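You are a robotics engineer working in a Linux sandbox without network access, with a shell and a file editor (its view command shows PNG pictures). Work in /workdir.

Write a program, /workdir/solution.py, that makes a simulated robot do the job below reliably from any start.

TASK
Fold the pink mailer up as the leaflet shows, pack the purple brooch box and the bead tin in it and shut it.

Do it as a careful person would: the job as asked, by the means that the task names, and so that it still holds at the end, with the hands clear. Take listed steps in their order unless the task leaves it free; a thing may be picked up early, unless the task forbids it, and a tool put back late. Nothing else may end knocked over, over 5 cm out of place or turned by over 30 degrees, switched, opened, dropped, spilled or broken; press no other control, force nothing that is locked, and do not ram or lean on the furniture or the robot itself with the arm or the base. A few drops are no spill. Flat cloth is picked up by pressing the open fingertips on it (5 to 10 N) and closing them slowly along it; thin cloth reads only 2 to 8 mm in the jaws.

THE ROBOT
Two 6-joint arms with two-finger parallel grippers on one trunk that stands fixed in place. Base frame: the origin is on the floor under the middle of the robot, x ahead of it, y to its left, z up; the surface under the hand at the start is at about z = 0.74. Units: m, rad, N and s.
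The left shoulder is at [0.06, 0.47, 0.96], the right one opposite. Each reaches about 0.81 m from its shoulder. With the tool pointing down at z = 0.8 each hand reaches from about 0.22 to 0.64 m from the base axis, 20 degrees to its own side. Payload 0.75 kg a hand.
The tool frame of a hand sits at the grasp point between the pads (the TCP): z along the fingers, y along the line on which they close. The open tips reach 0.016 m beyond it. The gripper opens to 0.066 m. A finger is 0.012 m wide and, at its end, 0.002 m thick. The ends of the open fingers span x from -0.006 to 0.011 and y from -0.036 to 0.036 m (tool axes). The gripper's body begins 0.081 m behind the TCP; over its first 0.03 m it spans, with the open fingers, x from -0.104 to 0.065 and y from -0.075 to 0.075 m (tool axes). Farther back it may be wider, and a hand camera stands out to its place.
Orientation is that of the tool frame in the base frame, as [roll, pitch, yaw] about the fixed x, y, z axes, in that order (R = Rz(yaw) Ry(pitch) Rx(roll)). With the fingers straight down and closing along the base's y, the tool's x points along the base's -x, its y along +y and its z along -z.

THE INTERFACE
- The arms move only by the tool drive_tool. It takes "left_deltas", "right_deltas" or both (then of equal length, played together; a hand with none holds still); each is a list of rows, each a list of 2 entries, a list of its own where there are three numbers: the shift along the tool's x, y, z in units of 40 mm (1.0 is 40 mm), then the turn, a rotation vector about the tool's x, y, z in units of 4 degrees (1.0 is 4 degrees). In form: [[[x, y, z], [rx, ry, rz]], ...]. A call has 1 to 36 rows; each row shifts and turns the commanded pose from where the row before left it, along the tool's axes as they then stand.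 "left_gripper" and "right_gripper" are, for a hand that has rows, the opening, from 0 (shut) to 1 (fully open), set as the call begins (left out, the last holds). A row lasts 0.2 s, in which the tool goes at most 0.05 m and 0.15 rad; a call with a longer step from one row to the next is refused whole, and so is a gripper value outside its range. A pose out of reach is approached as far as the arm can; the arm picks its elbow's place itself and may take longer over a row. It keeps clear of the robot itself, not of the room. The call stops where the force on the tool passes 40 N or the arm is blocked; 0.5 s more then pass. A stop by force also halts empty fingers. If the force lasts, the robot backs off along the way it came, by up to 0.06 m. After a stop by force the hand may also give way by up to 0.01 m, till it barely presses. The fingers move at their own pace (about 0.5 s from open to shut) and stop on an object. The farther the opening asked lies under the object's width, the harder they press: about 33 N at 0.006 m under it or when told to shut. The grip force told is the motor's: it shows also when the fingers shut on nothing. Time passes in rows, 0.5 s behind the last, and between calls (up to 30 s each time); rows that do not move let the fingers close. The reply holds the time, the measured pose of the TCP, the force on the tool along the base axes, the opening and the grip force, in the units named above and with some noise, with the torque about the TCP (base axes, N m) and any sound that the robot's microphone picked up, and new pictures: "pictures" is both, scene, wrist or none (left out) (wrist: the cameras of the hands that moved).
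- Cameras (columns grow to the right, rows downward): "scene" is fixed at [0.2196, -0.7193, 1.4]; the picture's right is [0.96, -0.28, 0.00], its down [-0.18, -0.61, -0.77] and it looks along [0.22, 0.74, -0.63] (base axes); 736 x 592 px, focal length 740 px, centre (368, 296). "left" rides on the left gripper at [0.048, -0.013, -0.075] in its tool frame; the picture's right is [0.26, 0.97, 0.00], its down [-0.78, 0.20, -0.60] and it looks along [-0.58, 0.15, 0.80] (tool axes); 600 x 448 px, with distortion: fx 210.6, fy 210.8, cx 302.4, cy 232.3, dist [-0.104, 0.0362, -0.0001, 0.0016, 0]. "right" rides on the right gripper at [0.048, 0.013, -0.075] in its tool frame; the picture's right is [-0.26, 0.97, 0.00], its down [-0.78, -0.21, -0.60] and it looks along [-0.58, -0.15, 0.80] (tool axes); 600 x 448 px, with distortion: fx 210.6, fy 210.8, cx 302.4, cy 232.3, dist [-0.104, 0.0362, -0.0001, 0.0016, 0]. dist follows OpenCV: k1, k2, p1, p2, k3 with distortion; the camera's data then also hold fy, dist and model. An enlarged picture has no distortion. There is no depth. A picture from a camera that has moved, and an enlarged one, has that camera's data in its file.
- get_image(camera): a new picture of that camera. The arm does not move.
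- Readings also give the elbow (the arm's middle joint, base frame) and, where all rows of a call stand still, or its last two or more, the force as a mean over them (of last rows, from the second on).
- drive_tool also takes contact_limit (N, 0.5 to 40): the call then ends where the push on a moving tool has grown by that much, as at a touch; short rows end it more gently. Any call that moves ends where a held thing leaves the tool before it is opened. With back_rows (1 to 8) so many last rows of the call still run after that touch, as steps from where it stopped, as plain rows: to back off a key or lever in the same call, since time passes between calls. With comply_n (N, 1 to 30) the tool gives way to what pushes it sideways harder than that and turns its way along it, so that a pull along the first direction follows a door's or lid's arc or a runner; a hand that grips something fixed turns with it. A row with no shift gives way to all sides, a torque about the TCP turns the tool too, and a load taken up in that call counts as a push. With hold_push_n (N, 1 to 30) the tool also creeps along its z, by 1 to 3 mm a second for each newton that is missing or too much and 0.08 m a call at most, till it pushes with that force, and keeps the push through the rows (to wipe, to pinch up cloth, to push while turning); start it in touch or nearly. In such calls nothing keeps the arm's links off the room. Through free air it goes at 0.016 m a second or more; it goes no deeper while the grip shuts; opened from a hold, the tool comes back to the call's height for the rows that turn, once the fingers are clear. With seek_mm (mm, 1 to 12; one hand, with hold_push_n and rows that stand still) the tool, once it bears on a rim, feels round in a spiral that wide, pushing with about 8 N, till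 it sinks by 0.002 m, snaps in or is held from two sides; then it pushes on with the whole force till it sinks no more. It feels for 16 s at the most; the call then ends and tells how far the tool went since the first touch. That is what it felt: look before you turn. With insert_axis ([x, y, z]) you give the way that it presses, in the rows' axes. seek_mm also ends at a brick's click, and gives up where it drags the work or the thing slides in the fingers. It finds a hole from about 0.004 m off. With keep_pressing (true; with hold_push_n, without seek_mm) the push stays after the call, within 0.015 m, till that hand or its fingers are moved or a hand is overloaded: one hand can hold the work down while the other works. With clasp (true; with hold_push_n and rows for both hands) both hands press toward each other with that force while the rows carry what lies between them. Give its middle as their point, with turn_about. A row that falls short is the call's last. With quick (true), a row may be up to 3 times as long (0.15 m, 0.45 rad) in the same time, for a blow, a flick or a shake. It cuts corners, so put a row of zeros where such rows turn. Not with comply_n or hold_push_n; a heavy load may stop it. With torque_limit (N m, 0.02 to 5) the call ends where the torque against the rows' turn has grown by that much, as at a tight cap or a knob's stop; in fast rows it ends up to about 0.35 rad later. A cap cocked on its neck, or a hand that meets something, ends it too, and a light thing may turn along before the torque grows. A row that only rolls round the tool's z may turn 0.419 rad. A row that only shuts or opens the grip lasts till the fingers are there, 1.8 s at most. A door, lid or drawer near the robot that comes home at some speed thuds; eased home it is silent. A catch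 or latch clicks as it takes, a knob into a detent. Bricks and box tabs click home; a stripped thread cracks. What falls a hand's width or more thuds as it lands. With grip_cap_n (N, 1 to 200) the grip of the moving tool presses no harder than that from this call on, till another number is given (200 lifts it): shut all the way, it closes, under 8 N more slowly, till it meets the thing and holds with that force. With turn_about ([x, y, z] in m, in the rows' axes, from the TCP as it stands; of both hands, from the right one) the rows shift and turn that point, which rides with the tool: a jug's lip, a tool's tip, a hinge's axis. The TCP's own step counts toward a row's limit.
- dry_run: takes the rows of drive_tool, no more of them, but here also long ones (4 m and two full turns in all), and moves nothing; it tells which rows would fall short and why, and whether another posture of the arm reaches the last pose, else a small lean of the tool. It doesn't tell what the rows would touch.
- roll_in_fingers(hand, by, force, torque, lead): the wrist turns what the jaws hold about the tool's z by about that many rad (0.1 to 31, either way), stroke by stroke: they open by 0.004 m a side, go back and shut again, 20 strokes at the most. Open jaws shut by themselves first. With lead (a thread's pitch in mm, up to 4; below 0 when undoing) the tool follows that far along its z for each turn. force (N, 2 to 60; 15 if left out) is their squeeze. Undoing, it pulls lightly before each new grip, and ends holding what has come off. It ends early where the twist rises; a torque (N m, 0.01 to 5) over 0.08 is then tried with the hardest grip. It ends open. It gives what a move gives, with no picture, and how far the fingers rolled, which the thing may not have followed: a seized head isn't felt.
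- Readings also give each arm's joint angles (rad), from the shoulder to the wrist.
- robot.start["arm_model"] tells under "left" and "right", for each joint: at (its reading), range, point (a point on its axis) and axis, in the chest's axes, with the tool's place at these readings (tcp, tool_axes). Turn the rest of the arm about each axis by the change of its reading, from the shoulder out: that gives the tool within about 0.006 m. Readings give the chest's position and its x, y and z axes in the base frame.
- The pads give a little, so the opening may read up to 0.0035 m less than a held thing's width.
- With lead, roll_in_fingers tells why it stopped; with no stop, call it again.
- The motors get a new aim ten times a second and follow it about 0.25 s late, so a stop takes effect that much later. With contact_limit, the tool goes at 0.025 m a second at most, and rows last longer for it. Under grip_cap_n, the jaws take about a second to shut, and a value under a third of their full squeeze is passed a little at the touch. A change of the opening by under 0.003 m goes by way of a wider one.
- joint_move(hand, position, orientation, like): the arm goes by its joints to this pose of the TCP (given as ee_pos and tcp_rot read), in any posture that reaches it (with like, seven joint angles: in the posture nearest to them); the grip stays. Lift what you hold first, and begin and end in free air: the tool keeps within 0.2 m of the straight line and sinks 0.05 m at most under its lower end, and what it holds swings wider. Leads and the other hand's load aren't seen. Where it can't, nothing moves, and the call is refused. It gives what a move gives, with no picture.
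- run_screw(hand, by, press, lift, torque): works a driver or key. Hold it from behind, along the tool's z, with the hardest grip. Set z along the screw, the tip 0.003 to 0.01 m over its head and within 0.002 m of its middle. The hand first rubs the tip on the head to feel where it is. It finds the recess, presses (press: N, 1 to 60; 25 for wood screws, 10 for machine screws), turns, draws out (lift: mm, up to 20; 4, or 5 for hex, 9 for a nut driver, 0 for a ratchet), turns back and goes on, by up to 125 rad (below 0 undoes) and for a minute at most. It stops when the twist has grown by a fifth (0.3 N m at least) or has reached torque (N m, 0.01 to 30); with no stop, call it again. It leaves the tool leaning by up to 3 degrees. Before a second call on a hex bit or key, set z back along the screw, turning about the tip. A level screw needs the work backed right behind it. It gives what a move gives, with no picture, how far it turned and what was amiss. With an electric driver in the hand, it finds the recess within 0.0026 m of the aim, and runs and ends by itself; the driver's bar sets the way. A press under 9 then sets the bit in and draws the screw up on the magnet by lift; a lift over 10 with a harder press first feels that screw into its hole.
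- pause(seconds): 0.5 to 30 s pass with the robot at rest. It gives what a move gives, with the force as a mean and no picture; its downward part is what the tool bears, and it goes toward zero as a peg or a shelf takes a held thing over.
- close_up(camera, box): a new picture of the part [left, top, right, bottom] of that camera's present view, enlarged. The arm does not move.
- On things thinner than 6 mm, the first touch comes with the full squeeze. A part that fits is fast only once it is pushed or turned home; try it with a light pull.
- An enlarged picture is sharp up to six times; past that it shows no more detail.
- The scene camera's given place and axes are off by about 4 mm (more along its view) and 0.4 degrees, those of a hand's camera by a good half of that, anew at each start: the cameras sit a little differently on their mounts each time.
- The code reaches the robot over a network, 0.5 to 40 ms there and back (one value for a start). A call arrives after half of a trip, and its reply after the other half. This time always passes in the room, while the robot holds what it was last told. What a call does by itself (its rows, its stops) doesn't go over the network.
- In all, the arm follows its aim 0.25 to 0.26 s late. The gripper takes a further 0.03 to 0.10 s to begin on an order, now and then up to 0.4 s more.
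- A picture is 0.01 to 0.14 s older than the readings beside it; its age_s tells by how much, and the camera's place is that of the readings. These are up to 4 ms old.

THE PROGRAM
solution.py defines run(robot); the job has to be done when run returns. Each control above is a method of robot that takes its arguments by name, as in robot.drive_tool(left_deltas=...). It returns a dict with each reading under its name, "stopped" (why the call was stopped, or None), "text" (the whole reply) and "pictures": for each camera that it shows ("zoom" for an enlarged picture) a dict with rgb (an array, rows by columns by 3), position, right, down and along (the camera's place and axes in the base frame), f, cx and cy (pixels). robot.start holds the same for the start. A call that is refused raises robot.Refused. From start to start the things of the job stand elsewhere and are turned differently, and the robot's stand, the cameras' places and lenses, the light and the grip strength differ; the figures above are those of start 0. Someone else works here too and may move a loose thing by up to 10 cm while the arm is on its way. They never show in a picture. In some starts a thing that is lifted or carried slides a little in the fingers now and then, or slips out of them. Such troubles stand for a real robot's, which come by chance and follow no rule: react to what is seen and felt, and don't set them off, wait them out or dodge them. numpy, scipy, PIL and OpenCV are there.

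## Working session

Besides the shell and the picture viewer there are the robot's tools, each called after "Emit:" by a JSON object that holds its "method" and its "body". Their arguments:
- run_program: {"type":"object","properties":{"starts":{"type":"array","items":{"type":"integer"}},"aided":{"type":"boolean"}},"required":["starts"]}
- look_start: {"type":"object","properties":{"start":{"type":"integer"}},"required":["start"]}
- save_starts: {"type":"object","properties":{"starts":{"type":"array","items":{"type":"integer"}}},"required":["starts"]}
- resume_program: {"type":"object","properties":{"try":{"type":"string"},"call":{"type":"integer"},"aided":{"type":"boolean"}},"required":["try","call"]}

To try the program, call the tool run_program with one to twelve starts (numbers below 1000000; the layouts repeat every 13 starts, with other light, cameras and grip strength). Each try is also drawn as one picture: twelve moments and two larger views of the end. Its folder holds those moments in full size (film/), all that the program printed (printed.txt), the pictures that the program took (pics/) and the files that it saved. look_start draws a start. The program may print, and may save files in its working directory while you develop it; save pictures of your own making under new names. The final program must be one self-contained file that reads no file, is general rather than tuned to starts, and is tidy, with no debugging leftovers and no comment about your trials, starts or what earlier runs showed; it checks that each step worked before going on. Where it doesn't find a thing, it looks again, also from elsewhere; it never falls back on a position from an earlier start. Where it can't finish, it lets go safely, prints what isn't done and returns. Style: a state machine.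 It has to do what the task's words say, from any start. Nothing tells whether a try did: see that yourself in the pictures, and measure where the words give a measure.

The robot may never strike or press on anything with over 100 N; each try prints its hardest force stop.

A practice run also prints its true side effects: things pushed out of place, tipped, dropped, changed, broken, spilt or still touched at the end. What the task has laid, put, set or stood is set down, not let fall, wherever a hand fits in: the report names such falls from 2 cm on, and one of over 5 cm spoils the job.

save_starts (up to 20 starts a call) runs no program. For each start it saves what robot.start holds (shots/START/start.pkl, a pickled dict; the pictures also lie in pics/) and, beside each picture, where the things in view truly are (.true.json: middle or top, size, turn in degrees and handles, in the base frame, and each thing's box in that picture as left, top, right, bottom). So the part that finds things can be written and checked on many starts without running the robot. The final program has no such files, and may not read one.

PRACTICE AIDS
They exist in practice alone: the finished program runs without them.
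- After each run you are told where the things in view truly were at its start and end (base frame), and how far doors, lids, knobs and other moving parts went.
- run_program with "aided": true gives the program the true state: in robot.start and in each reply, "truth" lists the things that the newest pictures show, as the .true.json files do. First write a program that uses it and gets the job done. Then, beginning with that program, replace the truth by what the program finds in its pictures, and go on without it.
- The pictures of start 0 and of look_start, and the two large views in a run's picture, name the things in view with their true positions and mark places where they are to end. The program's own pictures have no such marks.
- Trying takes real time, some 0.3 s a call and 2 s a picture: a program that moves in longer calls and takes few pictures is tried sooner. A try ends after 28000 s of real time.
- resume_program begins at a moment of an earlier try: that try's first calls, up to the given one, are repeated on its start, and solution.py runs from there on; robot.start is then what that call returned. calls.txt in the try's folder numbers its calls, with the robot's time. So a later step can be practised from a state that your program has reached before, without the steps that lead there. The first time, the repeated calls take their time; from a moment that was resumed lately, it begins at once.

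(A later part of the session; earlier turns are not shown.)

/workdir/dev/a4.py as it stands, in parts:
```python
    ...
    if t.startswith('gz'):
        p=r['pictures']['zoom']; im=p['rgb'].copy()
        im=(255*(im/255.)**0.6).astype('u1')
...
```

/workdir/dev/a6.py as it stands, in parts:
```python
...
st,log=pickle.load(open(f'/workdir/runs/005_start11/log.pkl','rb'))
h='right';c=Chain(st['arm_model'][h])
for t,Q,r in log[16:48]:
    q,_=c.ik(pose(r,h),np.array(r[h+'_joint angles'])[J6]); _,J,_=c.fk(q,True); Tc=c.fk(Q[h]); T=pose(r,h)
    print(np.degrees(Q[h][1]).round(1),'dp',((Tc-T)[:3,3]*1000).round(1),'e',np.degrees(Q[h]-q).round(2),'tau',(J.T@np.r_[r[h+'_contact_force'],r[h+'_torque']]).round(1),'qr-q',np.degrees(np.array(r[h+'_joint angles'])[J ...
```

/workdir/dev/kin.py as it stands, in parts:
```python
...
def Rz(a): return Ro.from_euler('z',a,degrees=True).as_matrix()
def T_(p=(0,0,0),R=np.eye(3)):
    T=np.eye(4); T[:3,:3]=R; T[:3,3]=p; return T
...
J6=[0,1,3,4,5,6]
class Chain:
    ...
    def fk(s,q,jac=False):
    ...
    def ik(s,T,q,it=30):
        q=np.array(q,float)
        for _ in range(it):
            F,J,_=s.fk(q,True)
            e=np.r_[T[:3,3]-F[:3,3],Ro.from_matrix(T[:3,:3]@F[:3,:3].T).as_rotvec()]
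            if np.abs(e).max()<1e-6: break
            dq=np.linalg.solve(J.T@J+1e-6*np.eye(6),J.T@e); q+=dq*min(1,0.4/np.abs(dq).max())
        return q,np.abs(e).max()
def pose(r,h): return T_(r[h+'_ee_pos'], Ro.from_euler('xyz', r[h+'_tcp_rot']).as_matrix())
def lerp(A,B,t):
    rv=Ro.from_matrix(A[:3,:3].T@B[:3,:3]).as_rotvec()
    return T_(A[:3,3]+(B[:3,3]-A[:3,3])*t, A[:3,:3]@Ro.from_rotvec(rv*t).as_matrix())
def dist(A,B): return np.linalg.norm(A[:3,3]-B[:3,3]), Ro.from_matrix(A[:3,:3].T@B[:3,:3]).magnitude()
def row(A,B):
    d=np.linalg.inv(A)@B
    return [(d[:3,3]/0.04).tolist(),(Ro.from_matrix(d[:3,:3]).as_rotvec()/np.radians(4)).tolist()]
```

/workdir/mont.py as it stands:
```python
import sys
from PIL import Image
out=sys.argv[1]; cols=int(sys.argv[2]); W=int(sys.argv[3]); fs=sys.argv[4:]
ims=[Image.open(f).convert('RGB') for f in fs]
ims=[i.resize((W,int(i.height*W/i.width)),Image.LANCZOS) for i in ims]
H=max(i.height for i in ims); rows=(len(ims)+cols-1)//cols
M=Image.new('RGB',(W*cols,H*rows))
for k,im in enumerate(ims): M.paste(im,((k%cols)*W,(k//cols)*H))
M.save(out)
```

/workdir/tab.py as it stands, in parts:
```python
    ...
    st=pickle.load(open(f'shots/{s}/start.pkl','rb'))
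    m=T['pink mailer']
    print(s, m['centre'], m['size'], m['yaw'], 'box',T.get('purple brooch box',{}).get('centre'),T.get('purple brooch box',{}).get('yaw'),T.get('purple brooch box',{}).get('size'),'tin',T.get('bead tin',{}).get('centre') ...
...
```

```bash
cd /workdir; cat > dev/arm.py <<'EOF'
import pickle, time, cv2
from kin import *
HANDS=('left','right')
def unit(v): v=np.array(v,float); return v/np.linalg.norm(v)
def frame(z,y):
    z=unit(z); y=unit(np.array(y,float)-z*(z@np.array(y,float))); return np.c_[np.cross(y,z),y,z]
def lean(du,dv):
    """tool z for a hand whose wrist leans du degrees toward +u and dv toward +v"""
    return unit([-np.tan(np.radians(du)),-np.tan(np.radians(dv)),-1])
def at(p,R,tip=(0.002,0,0.016)): return T_(np.array(p,float)/1000-R@np.array(tip),R)
class Arm:
    def __init__(s,name,start):
        s.name=name; s.chain=Chain(start['arm_model'][name]); s.cmd=pose(start,name)
        s.off=np.zeros(6); s.M=np.eye(4); s.dir=np.zeros(6)
        s.q=s.chain.ik(s.cmd,np.array(start[name+'_joint angles'])[J6])[0]   # wanted joints, as read
        s.trim=np.zeros(6)
    def want(s): return np.linalg.inv(s.M)@s.chain.fk(s.q+s.off)
    def joints(s,r): return s.chain.ik(pose(r,s.name),np.array(r[s.name+'_joint angles'])[J6])[0]
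    def where(s,r): return np.linalg.inv(s.M)@s.chain.fk(s.joints(r)+s.off)
    def solve(s,T,q=None):
        q,e=s.chain.ik(s.M@T,(s.q if q is None else q)+s.off)
        if e>1e-4 or np.any(q<s.chain.rng[:,0]) or np.any(q>s.chain.rng[:,1]): raise ValueError(f'{s.name} out of reach {np.degrees(q).round(0)} {e:.4f}')
        return q-s.off
    def step(s,q):
        s.dir=np.clip(s.dir+(q-s.q)/np.radians(0.15),-1,1); s.q=q
        load=np.sin(q[1]+0.2)
        mid=np.array([0,-0.05-0.6*load,0.1,0,-0.15,0]); half=np.array([0.08,0.5+0.7*load,0.35,0.1,0.2,0.15])
        return s.chain.fk(q+np.radians(mid+half*s.dir))
class Rig:
    def __init__(s,robot):
        s.robot=robot; s.r=robot.start; s.arms={h:Arm(h,robot.start) for h in HANDS}; s.n=0; s.log=[]; s.k=0
    def __getstate__(s): return {k:v for k,v in s.__dict__.items() if k not in('robot','r','log')}
    def call(s,name,**kw):
        s.n+=1; return getattr(s.robot,name)(**kw)
    def move(s,mm=12,deg=6,joint=False,pic='none',grip={},hold=0,extra={},**paths):
        paths={h:([p] if isinstance(p,np.ndarray) else p) for h,p in paths.items()}
        Q={h:[] for h in paths}
        for i in range(max(len(p) for p in paths.values())):
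            seg={}
            for h,p in paths.items():
                a=s.arms[h]; q0=Q[h][-1] if Q[h] else a.q
                seg[h]=(np.linalg.inv(a.M)@a.chain.fk(q0+a.off),p[min(i,len(p)-1)],q0)
            n=int(max(max(np.ceil(dist(A,B)[0]*1000/mm-1e-3),np.ceil(np.degrees(dist(A,B)[1])/deg-1e-3),1) for A,B,_ in seg.values()))
            for h,(A,B,q) in seg.items():
                for k in range(1,n+1):
                    q=s.arms[h].solve(lerp(A,B,k/n),q); Q[h].append(q)
        return s.play(Q,pic,grip,hold,extra)
    def goto(s,pic='none',grip={},**targets):
        qs={h:(s.arms[h].solve(T,np.radians([40,25,90,20,60,0])) if T.shape==(4,4) else T) for h,T in targets.items()}
        n=1
        while True:
            P={h:[s.arms[h].q+(q-s.arms[h].q)*k/n for k in range(n+1)] for h,q in qs.items()}
            F={h:[s.arms[h].chain.fk(q) for q in P[h]] for h in P}
            if all(dist(a,b)[0]<0.03 and dist(a,b)[1]<0.11 for h in F for a,b in zip(F[h],F[h][1:])): break
            n=int(n*1.3)+1
        return s.play({h:P[h][1:] for h in P},pic,grip,0,{})
    def play(s,Q,pic,grip,hold,extra):
        rows={}
        for h in Q:
            a=s.arms[h]; rows[h]=[]
            for q in Q[h]+[Q[h][-1]]*hold:
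                T=a.step(q); rows[h].append(row(a.cmd,T)); a.cmd=T
        n=len(next(iter(rows.values())))
        for i in range(0,n,36):
            kw={h+'_deltas':rows[h][i:i+36] for h in rows}; kw.update({h+'_gripper':g for h,g in grip.items()})
            s.r=s.call('drive_tool',pictures=pic if i+36>=n else 'none',**kw,**extra)
            if s.r['stopped']: print('STOPPED',s.r['stopped']); break
        for l in s.r['text'].split('\n'):
            if not any(k in l for k in('clock','_ee_pos','tcp_rot','force','torque:','width','joint','elbow','chest','truth')) and l.strip(): print('   >>',l[:200])
        s.log.append((s.n,{h:(a.q,a.dir,a.cmd,pose(s.r,h),s.r[h+'_contact_force']) for h,a in s.arms.items()}))
        return s.r
    def tell(s,tag,h=None,tip=(0.002,0,0.016),parts=''):
        o=f'[{s.n}] {tag}:'
        for hh in ([h] if h else HANDS):
            a=s.arms[hh]; t=np.r_[tip,1]; p=(a.where(s.r)@t)[:3]*1000; w=(a.want()@t)[:3]*1000
            o+=f' {hh[0]} at {p.round(1)} err {(p-w).round(1)} F {(a.M[:3,:3].T@s.r[hh+"_contact_force"]).round(0)}'
        print(o,s.truth())
    def truth(s):
        o=''
        for t in s.r.get('truth',[]):
            if 'now' in t and abs(t['now'])>0.5: o+=f" {''.join(w[0] for w in t['name'].split()[2:])}={t['now']:.0f}"
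            if t['name']=='pink mailer': o+=f" M={t['centre']},{t['yaw']},{t.get('tilt')}"
        return o
    def snap(s,tag,cam,box=None):
        r=s.call('close_up',camera=cam,box=box) if box else s.call('get_image',camera=cam)
        p=r['pictures']['zoom' if box else cam]
        if 'truth' in r: s.r=dict(s.r,truth=r['truth'])
        s.keep(tag,p); return p
    def keep(s,tag,p):
        im=p['rgb'][...,::-1].copy(); cv2.putText(im,f'{s.n} {tag}',(5,22),0,0.7,(0,255,255),2); s.k+=1
        cv2.imwrite(f's{s.k:03d}.png',im)
    def save(s,name): pickle.dump(s,open(name+'.pkl','wb')); print('SAVED',name,'call',s.n)
def load(robot,path):
    s=pickle.load(open(path,'rb')); s.robot=robot; s.r=robot.start; s.log=[]; s.k=0; return s
def rig11(robot):
    g=Rig(robot)
    for h,off,xy in(('left',[0.45,-0.12,-0.28,0.37,-1.33,-0.89],[-3.4,1.0]),('right',[0.21,-0.13,0.25,-0.78,-0.46,1.22],[-1.7,-0.9])):
        g.arms[h].off=np.radians(off); g.arms[h].M=T_([0.304-xy[0]/1000,-xy[1]/1000,0.74],Rz(-87.7))
    return g
EOF
cat > solution.py <<'EOF'
import sys
sys.path.insert(0,'/workdir/dev')
from arm import *
def run(robot):
    g=rig11(robot)
    Rh=frame(lean(35,0),[0,1,0])
    Rl=frame(lean(-30,0),[-1,0,0]); tip=(0.002,0.034,0.016)
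    g.goto(right=at([60,0,60],Rh),left=at([-240,0,50],Rl,tip),grip={'right':0}); g.tell('pre')
    for z in (20,10,5,0,-5,-10):
        g.move(right=at([60,0,z],Rh)); g.tell('hold','right')
    for z in (15,8,4,2,0,-2,-4):
        g.move(left=at([-240,0,z],Rl,tip)); g.tell('down','left',tip)
    box=[250,120,450,290]
    g.snap('down','left',box)
    for u in (-230,-226,-222,-218):
        g.move(mm=3,left=at([u,0,-4],Rl,tip)); g.snap(f'in {u}','left',box); g.tell('in','left',tip)
    for u,z in ((-218,0),(-218,4),(-218,10),(-215,20),(-205,30)):
        g.move(mm=3,left=at([u,0,z],Rl,tip)); g.snap(f'up {z}','left',box); g.tell('up','left',tip)
    g.snap('scene','scene',[130,130,430,380]); g.tell('up','left',tip)
    g.move(left=at([-240,0,30],Rl,tip)); g.snap('off','left'); g.tell('off','left',tip)
    g.save('a')
EOF
```

```text
(no output)
```

Emit:
{"method": "run_program", "body": {"starts": [11], "aided": true}}

```text
start 11: the program ran to its end; ended at 26 s after 36 calls; force stops 1, the hardest at 43 N; side effects: order box is still touched; picture: runs/006_start11/film.png
truly, at the start (base frame, m): pink mailer middle [0.304, 0.0, 0.741], turned -88.0 degrees; purple brooch box middle [0.402, 0.331, 0.749], turned -103.0 degrees; pink mailer inside top [0.308, 0.001, 0.743], turned -88.0 degrees; bead tin middle [0.474, -0.226, 0.748], turned 56.0 degrees; pink mailer right outer wall middle [0.31, -0.128, 0.741], turned to 0.0 degrees (shut 90.0, open 0.0); pink mailer right wall top middle [0.311, -0.162, 0.741], turned to 0.0 degrees (shut 90.0, open 0.0); pink mailer right back ear middle [0.4, -0.118, 0.741], turned to 0.0 degrees (shut 90.0, open 0.0); pink mailer right inner wall middle [0.313, -0.196, 0.741], turned to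 0.0 degrees (shut 90.0, open 0.0); pink mailer right front ear middle [0.219, -0.126, 0.741], turned to -0.0 degrees (shut 90.0, open 0.0); pink mailer left back ear middle [0.39, 0.126, 0.741], turned to 0.0 degrees (shut 90.0, open 0.0); pink mailer left inner wall middle [0.296, 0.196, 0.741], turned to 0.0 degrees (shut 90.0, open 0.0); pink mailer left wall top middle [0.297, 0.163, 0.741], turned to 0.0 degrees (shut 90.0, open 0.0); pink mailer back wall middle [0.397, 0.004, 0.741], turned to -0.0 degrees (shut 90.0, open 0.0); pink mailer left outer wall middle [0.299, 0.129, 0.741], turned to 0.0 degrees (shut 90.0, open 0.0); pink mailer right lid wing middle [0.493, -0.101, 0.741], turned to 0.0 degrees (shut 90.0, open 0.0); pink mailer front wall middle [0.213, -0.004, 0.741], turned to 0.0 degrees (shut 90.0, open 0.0)
truly, at the end (base frame, m): pink mailer middle [0.313, -0.005, 0.741], turned -85.0 degrees; purple brooch box middle [0.402, 0.331, 0.749], turned -103.0 degrees; pink mailer inside top [0.317, -0.005, 0.743], turned -85.0 degrees; bead tin middle [0.474, -0.226, 0.748], turned 56.0 degrees; pink mailer left inner wall middle [0.297, 0.19, 0.742], turned to 0.0 degrees (shut 90.0, open 0.0); pink mailer right outer wall middle [0.323, -0.134, 0.742], turned to 0.0 degrees (shut 90.0, open 0.0); pink mailer left wall top middle [0.3, 0.157, 0.742], turned to 0.0 degrees (shut 90.0, open 0.0); pink mailer front wall middle [0.221, -0.013, 0.742], turned to 0.1 degrees (shut 90.0, open 0.0); pink mailer right wall top middle [0.326, -0.168, 0.742], turned to -0.0 degrees (shut 90.0, open 0.0); pink mailer back wall middle [0.405, 0.002, 0.741], turned to -0.0 degrees (shut 90.0, open 0.0); pink mailer right front ear middle [0.232, -0.135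, 0.742], turned to 0.0 degrees (shut 90.0, open 0.0); pink mailer right back ear middle [0.413, -0.12, 0.742], turned to 0.0 degrees (shut 90.0, open 0.0); pink mailer left outer wall middle [0.302, 0.123, 0.742], turned to 0.0 degrees (shut 90.0, open 0.0); pink mailer right inner wall middle [0.328, -0.201, 0.742], turned to -0.0 degrees (shut 90.0, open 0.0); pink mailer left back ear middle [0.393, 0.124, 0.742], turned to 0.0 degrees (shut 90.0, open 0.0); pink mailer left front ear middle [0.212, 0.109, 0.742], turned to 0.0 degrees (shut 90.0, open 0.0)
truly, parts that move: pink mailer right outer wall turns from 90 (shut) to 0 (open) degrees: 0 at the start, 0 to 0 on the way, 0 at the end; pink mailer right wall top turns from 90 (shut) to 0 (open) degrees: 0 at the start, 0 to 0 on the way, -0 at the end; pink mailer right back ear turns from 90 (shut) to 0 (open) degrees: 0 at the start, 0 to 0 on the way, 0 at the end; pink mailer right inner wall turns from 90 (shut) to 0 (open) degrees: 0 at the start, 0 to 0 on the way, -0 at the end; pink mailer right front ear turns from 90 (shut) to 0 (open) degrees: -0 at the start, -0 to -0 on the way, 0 at the end; pink mailer left back ear turns from 90 (shut) to 0 (open) degrees: 0 at the start, 0 to 0 on the way, 0 at the end; pink mailer left inner wall turns from 90 (shut) to 0 (open) degrees: 0 at the start, 0 to 0 on the way, 0 at the end; pink mailer left wall top turns from 90 (shut) to 0 (open) degrees: 0 at the start, 0 to 0 on the way, 0 at the end
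, 0.741],-88.0,0
[9] down: l at [-240.2   -0.6    7.6] err [-0.2 -0.6 -0.4] F [0. 1. 5.]  M=[0.31, 0.009, 0.741],-88.0,0
[10] down: l at [-240.4   -0.7    3.8] err [-0.4 -0.7 -0.2] F [-2. -0.  4.]  M=[0.31, 0.009, 0.741],-88.0,0
[11] down: l at [-240.7   -1.3    1.3] err [-0.7 -1.3 -0.7] F [-2. -3.  4.]  M=[0.31, 0.009, 0.741],-88.0,0
[12] down: l at [-240.5   -1.1    1.2] err [-0.5 -1.1  1.2] F [-9. -7. 18.]  M=[0.31, 0.009, 0.741],-88.0,0
[13] down: l at [-240.5   -1.1    1.3] err [-0.5 -1.1  3.3] F [-14.  -9.  28.]  M=[0.31, 0.009, 0.741],-88.0,0
STOPPED stopped in row 1 (left hand): the force on the tool passed its limit at 43 N (the readings are from after the stop); the commanded pose is now the measured one
   >> stops so far: 1, the hardest at 43 N
[14] down: l at [-240.7   -1.5    1.3] err [-0.7 -1.5  5.3] F [-1. -1.  1.]  M=[0.31, 0.009, 0.741],-88.0,0
   >> stops so far: 1, the hardest at 43 N
[17] in: l at [-235.7    3.     2.1] err [-5.7  3.   6.1] F [-10.  -5.   4.]  M=[0.31, 0.009, 0.741],-88.0,0
   >> stops so far: 1, the hardest at 43 N
[19] in: l at [-232.8    4.1    1.5] err [-6.8  4.1  5.5] F [-11.  -5.   5.]  M=[0.312, 0.006, 0.741],-87.0,0
   >> stops so far: 1, the hardest at 43 N
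[21] in: l at [-227.7    2.4    1.9] err [-5.7  2.4  5.9] F [-9. -4.  5.]  M=[0.312, 0.001, 0.741],-87.0,0
   >> stops so far: 1, the hardest at 43 N
[23] in: l at [-222.1    2.     2.8] err [-4.1  2.   6.8] F [-6. -5.  4.]  M=[0.313, -0.004, 0.741],-86.0,0
   >> stops so far: 1, the hardest at 43 N
[25] up: l at [-217.4    1.5   10.5] err [ 0.6  1.5 10.5] F [ 0.  1. -7.]  M=[0.313, -0.005, 0.741],-85.0,0
   >> stops so far: 1, the hardest at 43 N
[27] up: l at [-217.2    1.2   14.5] err [ 0.8  1.2 10.5] F [ 0.  2. -8.]  M=[0.313, -0.005, 0.742],-85.0,0
   >> stops so far: 1, the hardest at 43 N
[29] up: l at [-217.3    1.4   19. ] err [0.7 1.4 9. ] F [ 1.  0. -7.]  M=[0.313, -0.005, 0.742],-85.0,0
   >> stops so far: 1, the hardest at 43 N
[31] up: l at [-214.5    2.4   29.4] err [0.5 2.4 9.4] F [ 1. -0. -8.]  M=[0.313, -0.005, 0.741],-85.0,0
   >> stops so far: 1, the hardest at 43 N
[33] up: l at [-204.4    3.1   39.9] err [0.6 3.1 9.9] F [ 0.  1. -7.]  M=[0.313, -0.005, 0.741],-85.0,0
[34] up: l at [-204.4    3.1   39.9] err [0.6 3.1 9.9] F [ 0.  1. -7.]  M=[0.313, -0.005, 0.741],-85.0,0
   >> stops so far: 1, the hardest at 43 N
[36] off: l at [-238.8    1.1   40.2] err [ 1.2  1.1 10.2] F [ 5.  7. -5.]  M=[0.313, -0.005, 0.741],-85.0,0
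SAVED a call 36
```

```bash
cd /workdir; head -12 runs/006_start11/printed.txt; cd runs/006_start11; python3 /workdir/mont.py /workdir/v/a.png 3 560 s001.png s003.png s004.png s005.png s006.png s011.png
```

```text
[1] pre: l at [-208.3    0.7   70. ] err [2.2 0.7 3. ] F [ 5.  8. -5.] r at [59.4 -0.3 60.9] err [-0.6 -0.3  0.9] F [-0.  1.  5.]  M=[0.304, 0.0, 0.741],-88.0,0
[2] hold: r at [61.  -0.7 21.3] err [ 1.  -0.7  1.3] F [ 2. -2.  5.]  M=[0.304, 0.0, 0.741],-88.0,0
[3] hold: r at [61.5 -0.5 10.6] err [ 1.5 -0.5  0.6] F [ 5. -5.  5.]  M=[0.304, 0.0, 0.741],-88.0,0
[4] hold: r at [60.4  0.6  6.2] err [0.4 0.6 1.2] F [ 6. -5.  7.]  M=[0.305, 0.001, 0.741],-88.0,0
[5] hold: r at [58.7  1.5  5.9] err [-1.3  1.5  5.9] F [ 7. -6. 13.]  M=[0.306, 0.002, 0.741],-88.0,0
[6] hold: r at [56.2  3.7  5.8] err [-3.8  3.7 10.8] F [11. -8. 19.]  M=[0.307, 0.005, 0.741],-88.0,0
[7] hold: r at [53.3  5.5  5.7] err [-6.7  5.5 15.7] F [12. -9. 25.]  M=[0.31, 0.008, 0.741],-88.0,0
[8] down: l at [-239.7   -0.1   15.2] err [ 0.3 -0.1  0.2] F [2. 1. 4.]  M=[0.31, 0.009, 0.741],-88.0,0
[9] down: l at [-240.2   -0.6    7.6] err [-0.2 -0.6 -0.4] F [0. 1. 5.]  M=[0.31, 0.009, 0.741],-88.0,0
[10] down: l at [-240.4   -0.7    3.8] err [-0.4 -0.7 -0.2] F [-2. -0.  4.]  M=[0.31, 0.009, 0.741],-88.0,0
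[11] down: l at [-240.7   -1.3    1.3] err [-0.7 -1.3 -0.7] F [-2. -3.  4.]  M=[0.31, 0.009, 0.741],-88.0,0
[12] down: l at [-240.5   -1.1    1.2] err [-0.5 -1.1  1.2] F [-9. -7. 18.]  M=[0.31, 0.009, 0.741],-88.0,0
```

View /workdir/v/a.png

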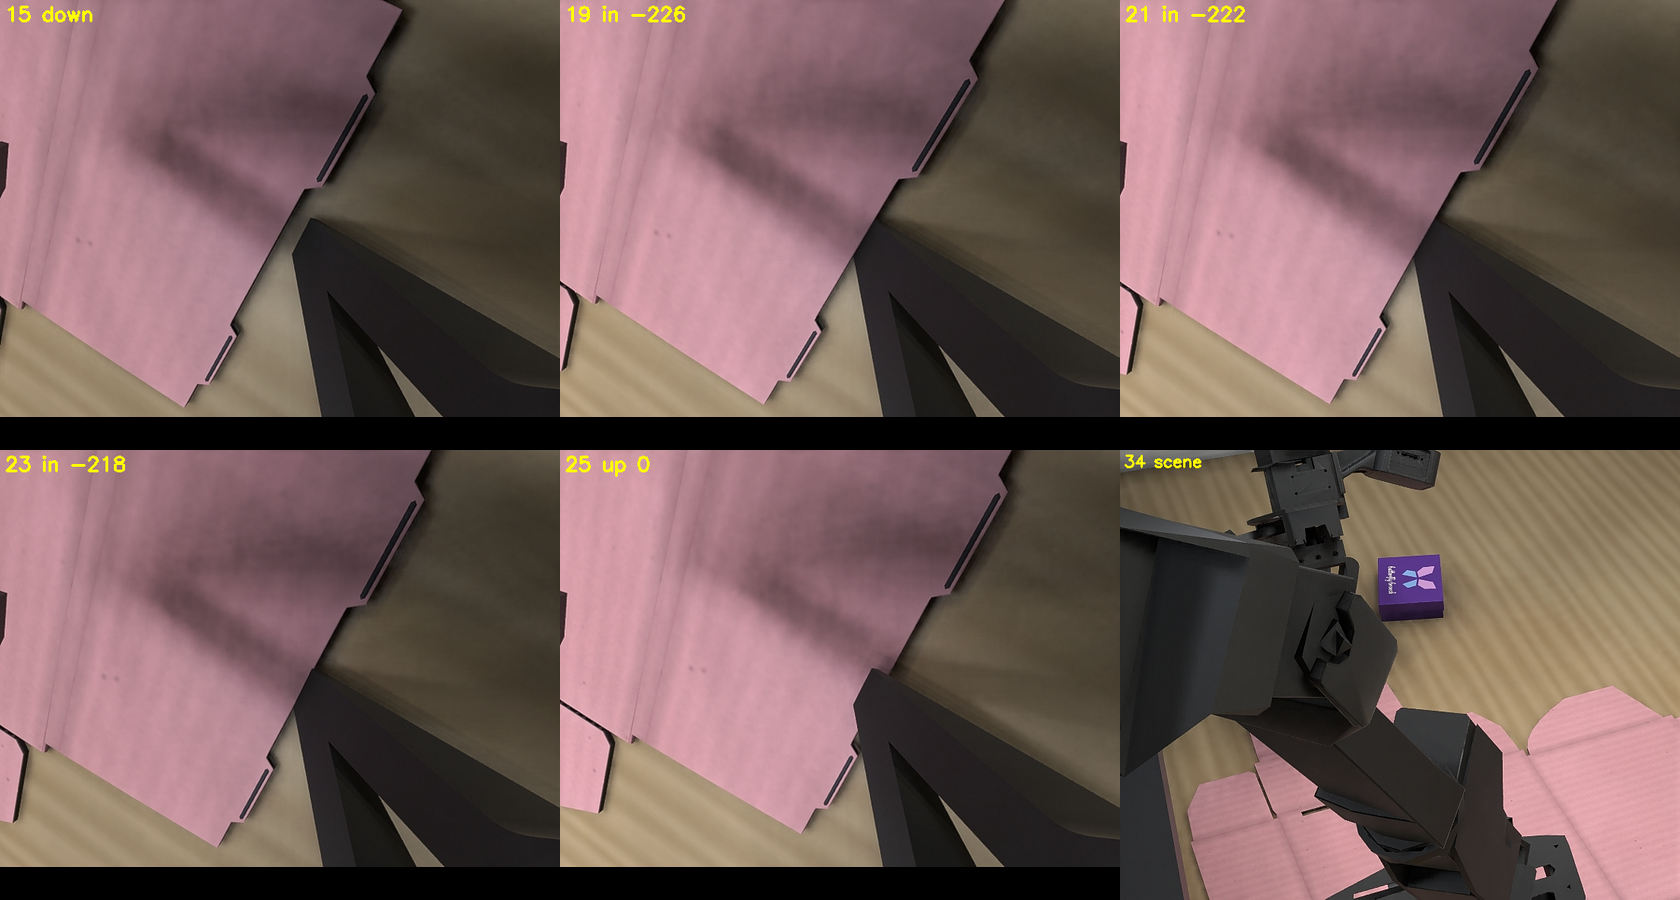

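```bash
cd /workdir; python3 - <<'EOF'
s=open('dev/arm.py').read()
s=s.replace("s.trim=np.zeros(6)","s.push=np.zeros(3); s.tip=np.array([0.002,0,0.016])")
s=s.replace("    def step(s,q):\n","    def step(s,q,F):\n")
s=s.replace("        return s.chain.fk(q+np.radians(mid+half*s.dir))",
"""        T,J,_=s.chain.fk(q,True); F=s.M[:3,:3]@F; tau=J.T@np.r_[F,np.cross(T[:3,:3]@s.tip,F)]
        return s.chain.fk(q+np.radians(mid+half*s.dir)+tau/KP)""")
s=s.replace("HANDS=('left','right')","HANDS=('left','right')\nKP=np.array([60,200,227,78,45,12.])")
s=s.replace("hold=0,extra={},**paths):","hold=0,extra={},push={},**paths):")
s=s.replace("return s.play(Q,pic,grip,hold,extra)","return s.play(Q,pic,grip,hold,extra,push)")
s=s.replace("def play(s,Q,pic,grip,hold,extra):","def play(s,Q,pic,grip,hold,extra,push={}):")
s=s.replace("""            for q in Q[h]+[Q[h][-1]]*hold:
                T=a.step(q); rows[h].append(row(a.cmd,T)); a.cmd=T
""","""            F0=a.push; a.push=np.array(push.get(h,F0),float)
            for k,q in enumerate(Q[h]+[Q[h][-1]]*hold):
                T=a.step(q,F0+(a.push-F0)*min(1,(k+1)/min(3,len(Q[h])+hold))); rows[h].append(row(a.cmd,T)); a.cmd=T
""")
s=s.replace("""            if s.r['stopped']: print('STOPPED',s.r['stopped']); break
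""","""            if s.r['stopped']:
                print('STOPPED',s.r['stopped'])
                for h in rows:
                    a=s.arms[h]; a.cmd=pose(s.r,h); a.q=a.joints(s.r); a.dir=np.zeros(6); a.push=np.zeros(3)
                break
""")
s=s.replace("'truth')) and","'truth','stops so far')) and")
s=s.replace("s.r[h+'_contact_force']) for h","s.r[h+'_contact_force'],s.r[h+'_torque']) for h")
s=s.replace("print('SAVED',name,'call',s.n)","print('SAVED',name,'call',s.n); pickle.dump(s.log,open('log.pkl','wb'))")
s=s.replace("def tell(s,tag,h=None,tip=(0.002,0,0.016),parts=''):","def tell(s,tag,h=None):").replace("t=np.r_[tip,1]","t=np.r_[a.tip,1]")
open('dev/arm.py','w').write(s)
EOF
cat > solution.py <<'EOF'
import sys
sys.path.insert(0,'/workdir/dev')
from arm import *
def run(robot):
    g=rig11(robot)
    Rh=frame(lean(35,0),[0,1,0])
    Rl=frame(lean(-7,0),[-1,0,0]); tip=g.arms['left'].tip=(0.002,0.033,0.016)
    g.goto(right=at([60,0,60],Rh),left=at([-240,0,50],Rl,tip),grip={'right':0})
    g.move(right=[at([60,0,15],Rh),at([60,0,6],Rh)],left=[at([-235,0,10],Rl,tip),at([-235,0,1],Rl,tip)],pic='wrist'); g.tell('pre')
    for f in (5,10,15,20):
        g.move(right=at([60,0,6],Rh),push={'right':[0,0,-f]},hold=2); g.tell('hold','right')
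    g.move(left=at([-235,0,0.3],Rl,tip),push={'left':[0,0,-2]},hold=1); g.tell('down','left')
    box=[250,100,450,270]
    for u in (-228,-225,-222):
        g.move(mm=3,left=at([u,0,0.3],Rl,tip)); g.snap(f'in {u}','left',box); g.tell('in')
    for u,z in ((-221,2),(-220,5),(-218,10),(-215,17),(-210,27),(-203,38)):
        g.move(mm=1.5,left=at([u,0,z],Rl,tip),push={'left':[2,0,0]}); g.snap(f'up {z}','left',box); g.tell('up')
    g.move(left=at([-240,0,38],Rl,tip),push={'left':[0,0,0]}); g.snap('off','left'); g.tell('off','left')
    g.save('a')
EOF
```

```text
(no output)
```

Emit:
{"method": "run_program", "body": {"starts": [11], "aided": true}}

```text
start 11: the program ran to its end; ended at 25 s after 27 calls; force stops 0; side effects: order box is still touched; picture: runs/007_start11/film.png
truly, at the start (base frame, m): pink mailer middle [0.304, 0.0, 0.741], turned -88.0 degrees; purple brooch box middle [0.402, 0.331, 0.749], turned -103.0 degrees; pink mailer inside top [0.308, 0.001, 0.743], turned -88.0 degrees; bead tin middle [0.474, -0.226, 0.748], turned 56.0 degrees; pink mailer right outer wall middle [0.31, -0.128, 0.741], turned to 0.0 degrees (shut 90.0, open 0.0); pink mailer right wall top middle [0.311, -0.162, 0.741], turned to 0.0 degrees (shut 90.0, open 0.0); pink mailer right back ear middle [0.4, -0.118, 0.741], turned to 0.0 degrees (shut 90.0, open 0.0); pink mailer right inner wall middle [0.313, -0.196, 0.741], turned to 0.0 degrees (shut 90.0, open 0.0); pink mailer right front ear middle [0.219, -0.126, 0.741], turned to -0.0 degrees (shut 90.0, open 0.0); pink mailer left back ear middle [0.39, 0.126, 0.741], turned to 0.0 degrees (shut 90.0, open 0.0); pink mailer left inner wall middle [0.296, 0.196, 0.741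], turned to 0.0 degrees (shut 90.0, open 0.0); pink mailer left wall top middle [0.297, 0.163, 0.741], turned to 0.0 degrees (shut 90.0, open 0.0); pink mailer back wall middle [0.397, 0.004, 0.741], turned to -0.0 degrees (shut 90.0, open 0.0); pink mailer left outer wall middle [0.299, 0.129, 0.741], turned to 0.0 degrees (shut 90.0, open 0.0); pink mailer right lid wing middle [0.493, -0.101, 0.741], turned to 0.0 degrees (shut 90.0, open 0.0); pink mailer front wall middle [0.213, -0.004, 0.741], turned to 0.0 degrees (shut 90.0, open 0.0)
truly, at the end (base frame, m): pink mailer middle [0.306, 0.002, 0.741], turned -88.0 degrees; purple brooch box middle [0.402, 0.331, 0.749], turned -103.0 degrees; pink mailer inside top [0.31, 0.002, 0.743], turned -88.0 degrees; bead tin middle [0.474, -0.226, 0.748], turned 56.0 degrees; pink mailer left inner wall middle [0.297, 0.198, 0.742], turned to 0.6 degrees (shut 90.0, open 0.0); pink mailer right outer wall middle [0.311, -0.127, 0.741], turned to 0.0 degrees (shut 90.0, open 0.0); pink mailer left wall top middle [0.299, 0.164, 0.742], turned to 0.5 degrees (shut 90.0, open 0.0); pink mailer right wall top middle [0.312, -0.161, 0.742], turned to -0.0 degrees (shut 90.0, open 0.0); pink mailer left outer wall middle [0.3, 0.131, 0.741], turned to -0.0 degrees (shut 90.0, open 0.0); pink mailer right back ear middle [0.401, -0.117, 0.742], turned to 0.0 degrees (shut 90.0, open 0.0); pink mailer right front ear middle [0.22, -0.124, 0.742], turned to 0.0 degrees (shut 90.0, open 0.0); pink mailer back wall middle [0.398, 0.005, 0.741], turned to 0.0 degrees (shut 90.0, open 0.0); pink mailer front wall middle [0.214, -0.002, 0.742], turned to 0.0 degrees (shut 90.0, open 0.0); pink mailer right inner wall middle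 [0.314, -0.194, 0.742], turned to -0.0 degrees (shut 90.0, open 0.0); pink mailer left back ear middle [0.391, 0.128, 0.742], turned to -0.0 degrees (shut 90.0, open 0.0); pink mailer left front ear middle [0.21, 0.12, 0.742], turned to -0.0 degrees (shut 90.0, open 0.0)
truly, parts that move: pink mailer right outer wall turns from 90 (shut) to 0 (open) degrees: 0 at the start, 0 to 0 on the way, 0 at the end; pink mailer right wall top turns from 90 (shut) to 0 (open) degrees: 0 at the start, 0 to 0 on the way, -0 at the end; pink mailer right back ear turns from 90 (shut) to 0 (open) degrees: 0 at the start, 0 to 0 on the way, 0 at the end; pink mailer right inner wall turns from 90 (shut) to 0 (open) degrees: 0 at the start, 0 to 0 on the way, -0 at the end; pink mailer right front ear turns from 90 (shut) to 0 (open) degrees: -0 at the start, -0 to -0 on the way, 0 at the end; pink mailer left back ear turns from 90 (shut) to 0 (open) degrees: 0 at the start, 0 to 0 on the way, -0 at the end; pink mailer left inner wall turns from 90 (shut) to 0 (open) degrees: 0 at the start, 0 to 1.2 on the way, 0.6 at the end; pink mailer left wall top turns from 90 (shut) to 0 (open) degrees: 0 at the start, 0 to 1.3 on the way, 0.5 at the end
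[2] pre: l at [-233.5    0.9    2.5] err [1.5 0.9 1.5] F [-1. -2.  4.] r at [59.7  0.5  6.6] err [-0.3  0.5  0.6] F [ 5. -5.  6.]  M=[0.304, 0.0, 0.741],-88.0,0
[3] hold: r at [58.5  1.4  5.9] err [-1.5  1.4 -0.1] F [ 5. -6. 11.]  M=[0.305, 0.001, 0.741],-88.0,0
[4] hold: r at [58.3  1.7  5.7] err [-1.7  1.7 -0.3] F [ 3. -1. 17.]  M=[0.305, 0.002, 0.741],-88.0,0
[5] hold: r at [58.3  1.7  5.5] err [-1.7  1.7 -0.5] F [ 5. -8. 24.]  M=[0.305, 0.002, 0.741],-88.0,0
[6] hold: r at [58.2  1.9  5.5] err [-1.8  1.9 -0.5] F [ 6. -3. 32.]  M=[0.305, 0.002, 0.741],-88.0,0
[7] down: l at [-233.5    0.7    1.2] err [1.5 0.7 0.9] F [-1. -0. 11.]  M=[0.305, 0.002, 0.741],-88.0,0
[9] in: l at [-233.4    1.     1. ] err [-5.4  1.   0.7] F [-14.  -8.  15.] r at [58.1  2.2  5.6] err [-1.9  2.2 -0.4] F [ 4. -4. 32.]  M=[0.305, 0.002, 0.741],-88.0,0
[11] in: l at [-233.4    1.     1. ] err [-8.4  1.   0.7] F [-15.  -8.  15.] r at [58.2  2.2  5.6] err [-1.8  2.2 -0.4] F [ 5. -4. 32.]  M=[0.305, 0.002, 0.741],-88.0,0
[13] in: l at [-233.3    1.     1. ] err [-11.3   1.    0.7] F [-19. -10.  18.] r at [58.2  2.2  5.6] err [-1.8  2.2 -0.4] F [ 5. -5. 31.]  M=[0.305, 0.002, 0.741],-88.0,0
[15] up: l at [-226.6    1.9    1.9] err [-5.6  1.9 -0.1] F [-7. -1. -5.] r at [58.1  2.1  5.6] err [-1.9  2.1 -0.4] F [ 6. -5. 32.]  M=[0.305, 0.002, 0.741],-88.0,0
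[17] up: l at [-226.3    2.     3.7] err [-6.3  2.  -1.3] F [ -7.   1. -10.] r at [58.2  2.1  5.6] err [-1.8  2.1 -0.4] F [ 6. -5. 33.]  M=[0.305, 0.002, 0.741],-88.0,0 low=1
[19] up: l at [-226.2    2.2    7.8] err [-8.2  2.2 -2.2] F [-9. -1. -9.] r at [58.2  2.2  5.6] err [-1.8  2.2 -0.4] F [ 6. -4. 32.]  M=[0.305, 0.002, 0.741],-88.0,0 liw=1 lwt=1 low=1
[21] up: l at [-210.5    1.1   20.8] err [4.5 1.1 3.8] F [ 0. -0. -6.] r at [58.1  2.1  5.7] err [-1.9  2.1 -0.3] F [ 6. -4. 31.]  M=[0.305, 0.002, 0.741],-88.0,0 liw=1
[23] up: l at [-205.6    2.3   29.8] err [4.4 2.3 2.8] F [-1. -0. -8.] r at [58.1  2.2  5.7] err [-1.9  2.2 -0.3] F [ 6. -5. 31.]  M=[0.305, 0.002, 0.741],-88.0,0 liw=1
[25] up: l at [-198.2    0.6   40.5] err [4.8 0.6 2.5] F [-1. -1. -7.] r at [58.1  2.2  5.7] err [-1.9  2.2 -0.3] F [ 5. -2. 30.]  M=[0.306, 0.002, 0.741],-88.0,0 liw=1
[27] off: l at [-239.3    1.3   41.4] err [0.7 1.3 3.4] F [ 8.  6. -5.]  M=[0.306, 0.002, 0.741],-88.0,0 liw=1
SAVED a call 27
```

```bash
cd /workdir; cd runs/007_start11; python3 /workdir/mont.py /workdir/v/a.png 4 480 s003.png s004.png s005.png s006.png ; cd /workdir; cat > dev/a7.py <<'EOF'
import sys,pickle
sys.path.insert(0,'/workdir/dev')
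from arm import *
g=pickle.load(open('/workdir/runs/007_start11/a.pkl','rb')); log=pickle.load(open('/workdir/runs/007_start11/log.pkl','rb'))
for h,ks in(('right',range(1,6)),('left',range(5,14))):
    c=g.arms[h].chain
    for k in ks:
        q,d,cmd,T,F,Tq=log[k][1][h]; qr=c.ik(T,q)[0]; qc=c.ik(cmd,q)[0]; J=c.fk(qr,True)[1]
        print(h,log[k][0],'e',np.degrees(qc-qr).round(2),'tau',(J.T@np.r_[F,Tq]).round(1),'q',np.degrees(qr).round(0))
EOF
python3 dev/a7.py
```

```text
right 2 e [-0.12  0.6  -0.13  0.63 -0.26 -0.57] tau [ 0.9 -1.1  1.7 -0.3  1.2 -0.1] q [ 48.  35. 112.  77.  25.  66.]
right 3 e [-0.26  1.08  0.34 -0.19 -0.23 -0.21] tau [ 0.7 -3.7  0.4  0.1  1.   0.1] q [ 48.  35. 112.  77.  24.  65.]
right 4 e [-0.18  1.66  0.73 -0.57 -0.71  0.37] tau [-0.1 -7.4 -2.9  0.4  1.  -0.1] q [ 48.  35. 112.  78.  24.  65.]
right 5 e [-0.24  2.34  1.18  0.05 -0.98 -0.64] tau [ 1.3 -9.6 -2.4  0.7  1.9  0.1] q [ 48.  35. 112.  77.  24.  66.]
right 6 e [-0.26  3.01  1.45 -0.51 -1.22 -0.19] tau [ -0.2 -13.6  -5.3   0.8   2.   -0.1] q [ 48.  35. 112.  77.  24.  65.]
left 6 e [-0.01  0.61  0.25  0.21 -0.31 -0.54] tau [-0.1 -0.6  0.5 -0.1  0.6 -0.1] q [ 45.  24. 123.   9.  30.  40.]
left 7 e [-0.07  0.81  0.25  0.36 -0.19 -0.72] tau [-0.2 -2.9 -0.8 -0.1  0.6  0. ] q [ 45.  24. 123.   9.  30.  40.]
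left 8 e [ 0.78  0.8  -0.17  0.37 -0.91 -0.62] tau [-1.1 -2.   4.5 -0.5  3.   0.2] q [ 45.  25. 122.   9.  31.  42.]
left 10 e [ 1.13  0.93 -0.46  0.32 -1.   -0.62] tau [-1.5 -1.8  5.  -0.6  3.2  0.2] q [ 45.  25. 121.   9.  32.  42.]
left 12 e [ 1.43  0.96 -0.56  0.53 -1.35 -0.97] tau [-1.9 -2.2  6.1 -0.8  4.   0.3] q [ 45.  25. 121.   8.  32.  43.]
left 14 e [ 1.24 -0.73 -0.57  0.52 -0.8  -0.18] tau [-1.3  3.1  3.5 -0.7  1.1 -0.1] q [ 46.  25. 121.   8.  32.  42.]
left 16 e [ 1.33 -1.51 -0.68  0.42 -0.56  0.01] tau [-1.9  4.4  3.8 -0.6  0.8  0.1] q [ 46.  25. 121.   8.  32.  43.]
left 18 e [ 1.54 -1.43 -1.1   0.35 -0.11  0.22] tau [-2.   4.7  4.8 -0.7  1.2  0.1] q [ 46.  24. 121.   8.  32.  43.]
left 20 e [ 0.13 -0.79 -0.36  0.08  0.08  0.29] tau [ 0.2  2.4  1.3 -0.1  0.2 -0.1] q [ 47.  23. 119.   8.  34.  44.]
```

View /workdir/v/a.png

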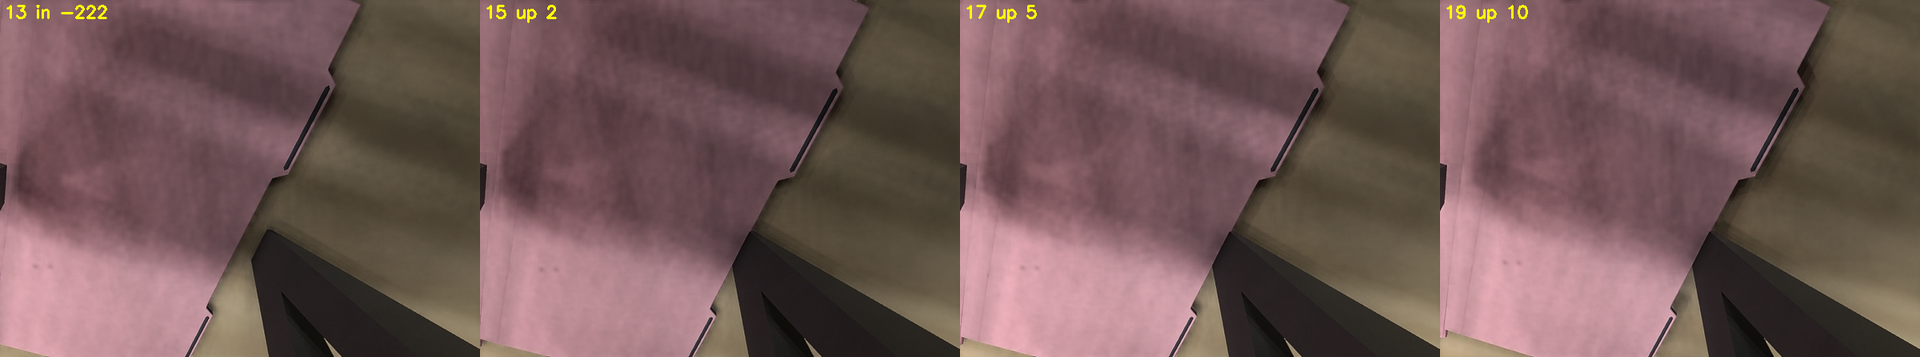

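```bash
cd /workdir; sed -i 's/KP=np.array(\[60,200,227,78,45,12.\])/KP=np.array([70,280,250,78,45,12.])/' dev/arm.py
cat > solution.py <<'EOF'
import sys
sys.path.insert(0,'/workdir/dev')
from arm import *
def lift(g,h,e,n,L,H,out=10,side=0,tag=''):
    a=g.arms[h]; e=np.array([*e,0.]); n=np.array([*n,0.]); t=np.array([n[1],-n[0],0]); Z=np.array([0,0,1.])
    z=unit(-np.tan(np.radians(out))*n-np.tan(np.radians(side))*t-Z)
    R=frame(z,n); sg=1
    if R[1,0]>0.5: R=frame(z,-n); sg=-1
    a.tip=(0.002,sg*0.033,0.016); P=lambda d,z: at(e+n*d+Z*z,R,a.tip)
    g.goto(**{h:P(5,40)},grip={h:1})
    g.move(**{h:[P(4,8)]})
    g.move(mm=3,**{h:[P(4,0)]}); g.tell(tag+' down',h)
    box=[180,60,450,290]
    g.move(**{h:P(4,0)},grip={h:0.8},hold=1); g.snap('closed',h,box); g.tell('closed',h)
    g.move(mm=3,**{h:[P(4-(L-np.sqrt(L*L-z*z)),z) for z in np.linspace(3,H,int(H/3))]},push={h:-3*n}); g.snap('up',h,box); g.tell('up',h)
    g.move(**{h:P(20,H)},push={h:0*n},grip={h:1}); g.snap('off',h,box); g.tell('off',h)
    g.move(**{h:P(20,60)}); g.snap('off',h); g.tell('off',h)
def run(robot):
    g=rig11(robot)
    Rh=frame(lean(35,0),[0,1,0])
    g.goto(right=at([60,0,60],Rh),grip={'right':0})
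    g.move(right=[at([60,0,15],Rh),at([60,0,6],Rh)])
    g.move(right=at([60,0,6],Rh),push={'right':[0,0,-18]},hold=2); g.tell('hold','right')
    g.save('a')
    lift(g,'left',(-227,1),(-1,0),100,21,tag='side')
    lift(g,'left',(-154,86),(-1,0),57,27,tag='ear')
    lift(g,'left',(-141,197),(-1,0),60,27,out=25,tag='wing')
    g.save('b')
EOF
```

```text
(no output)
```

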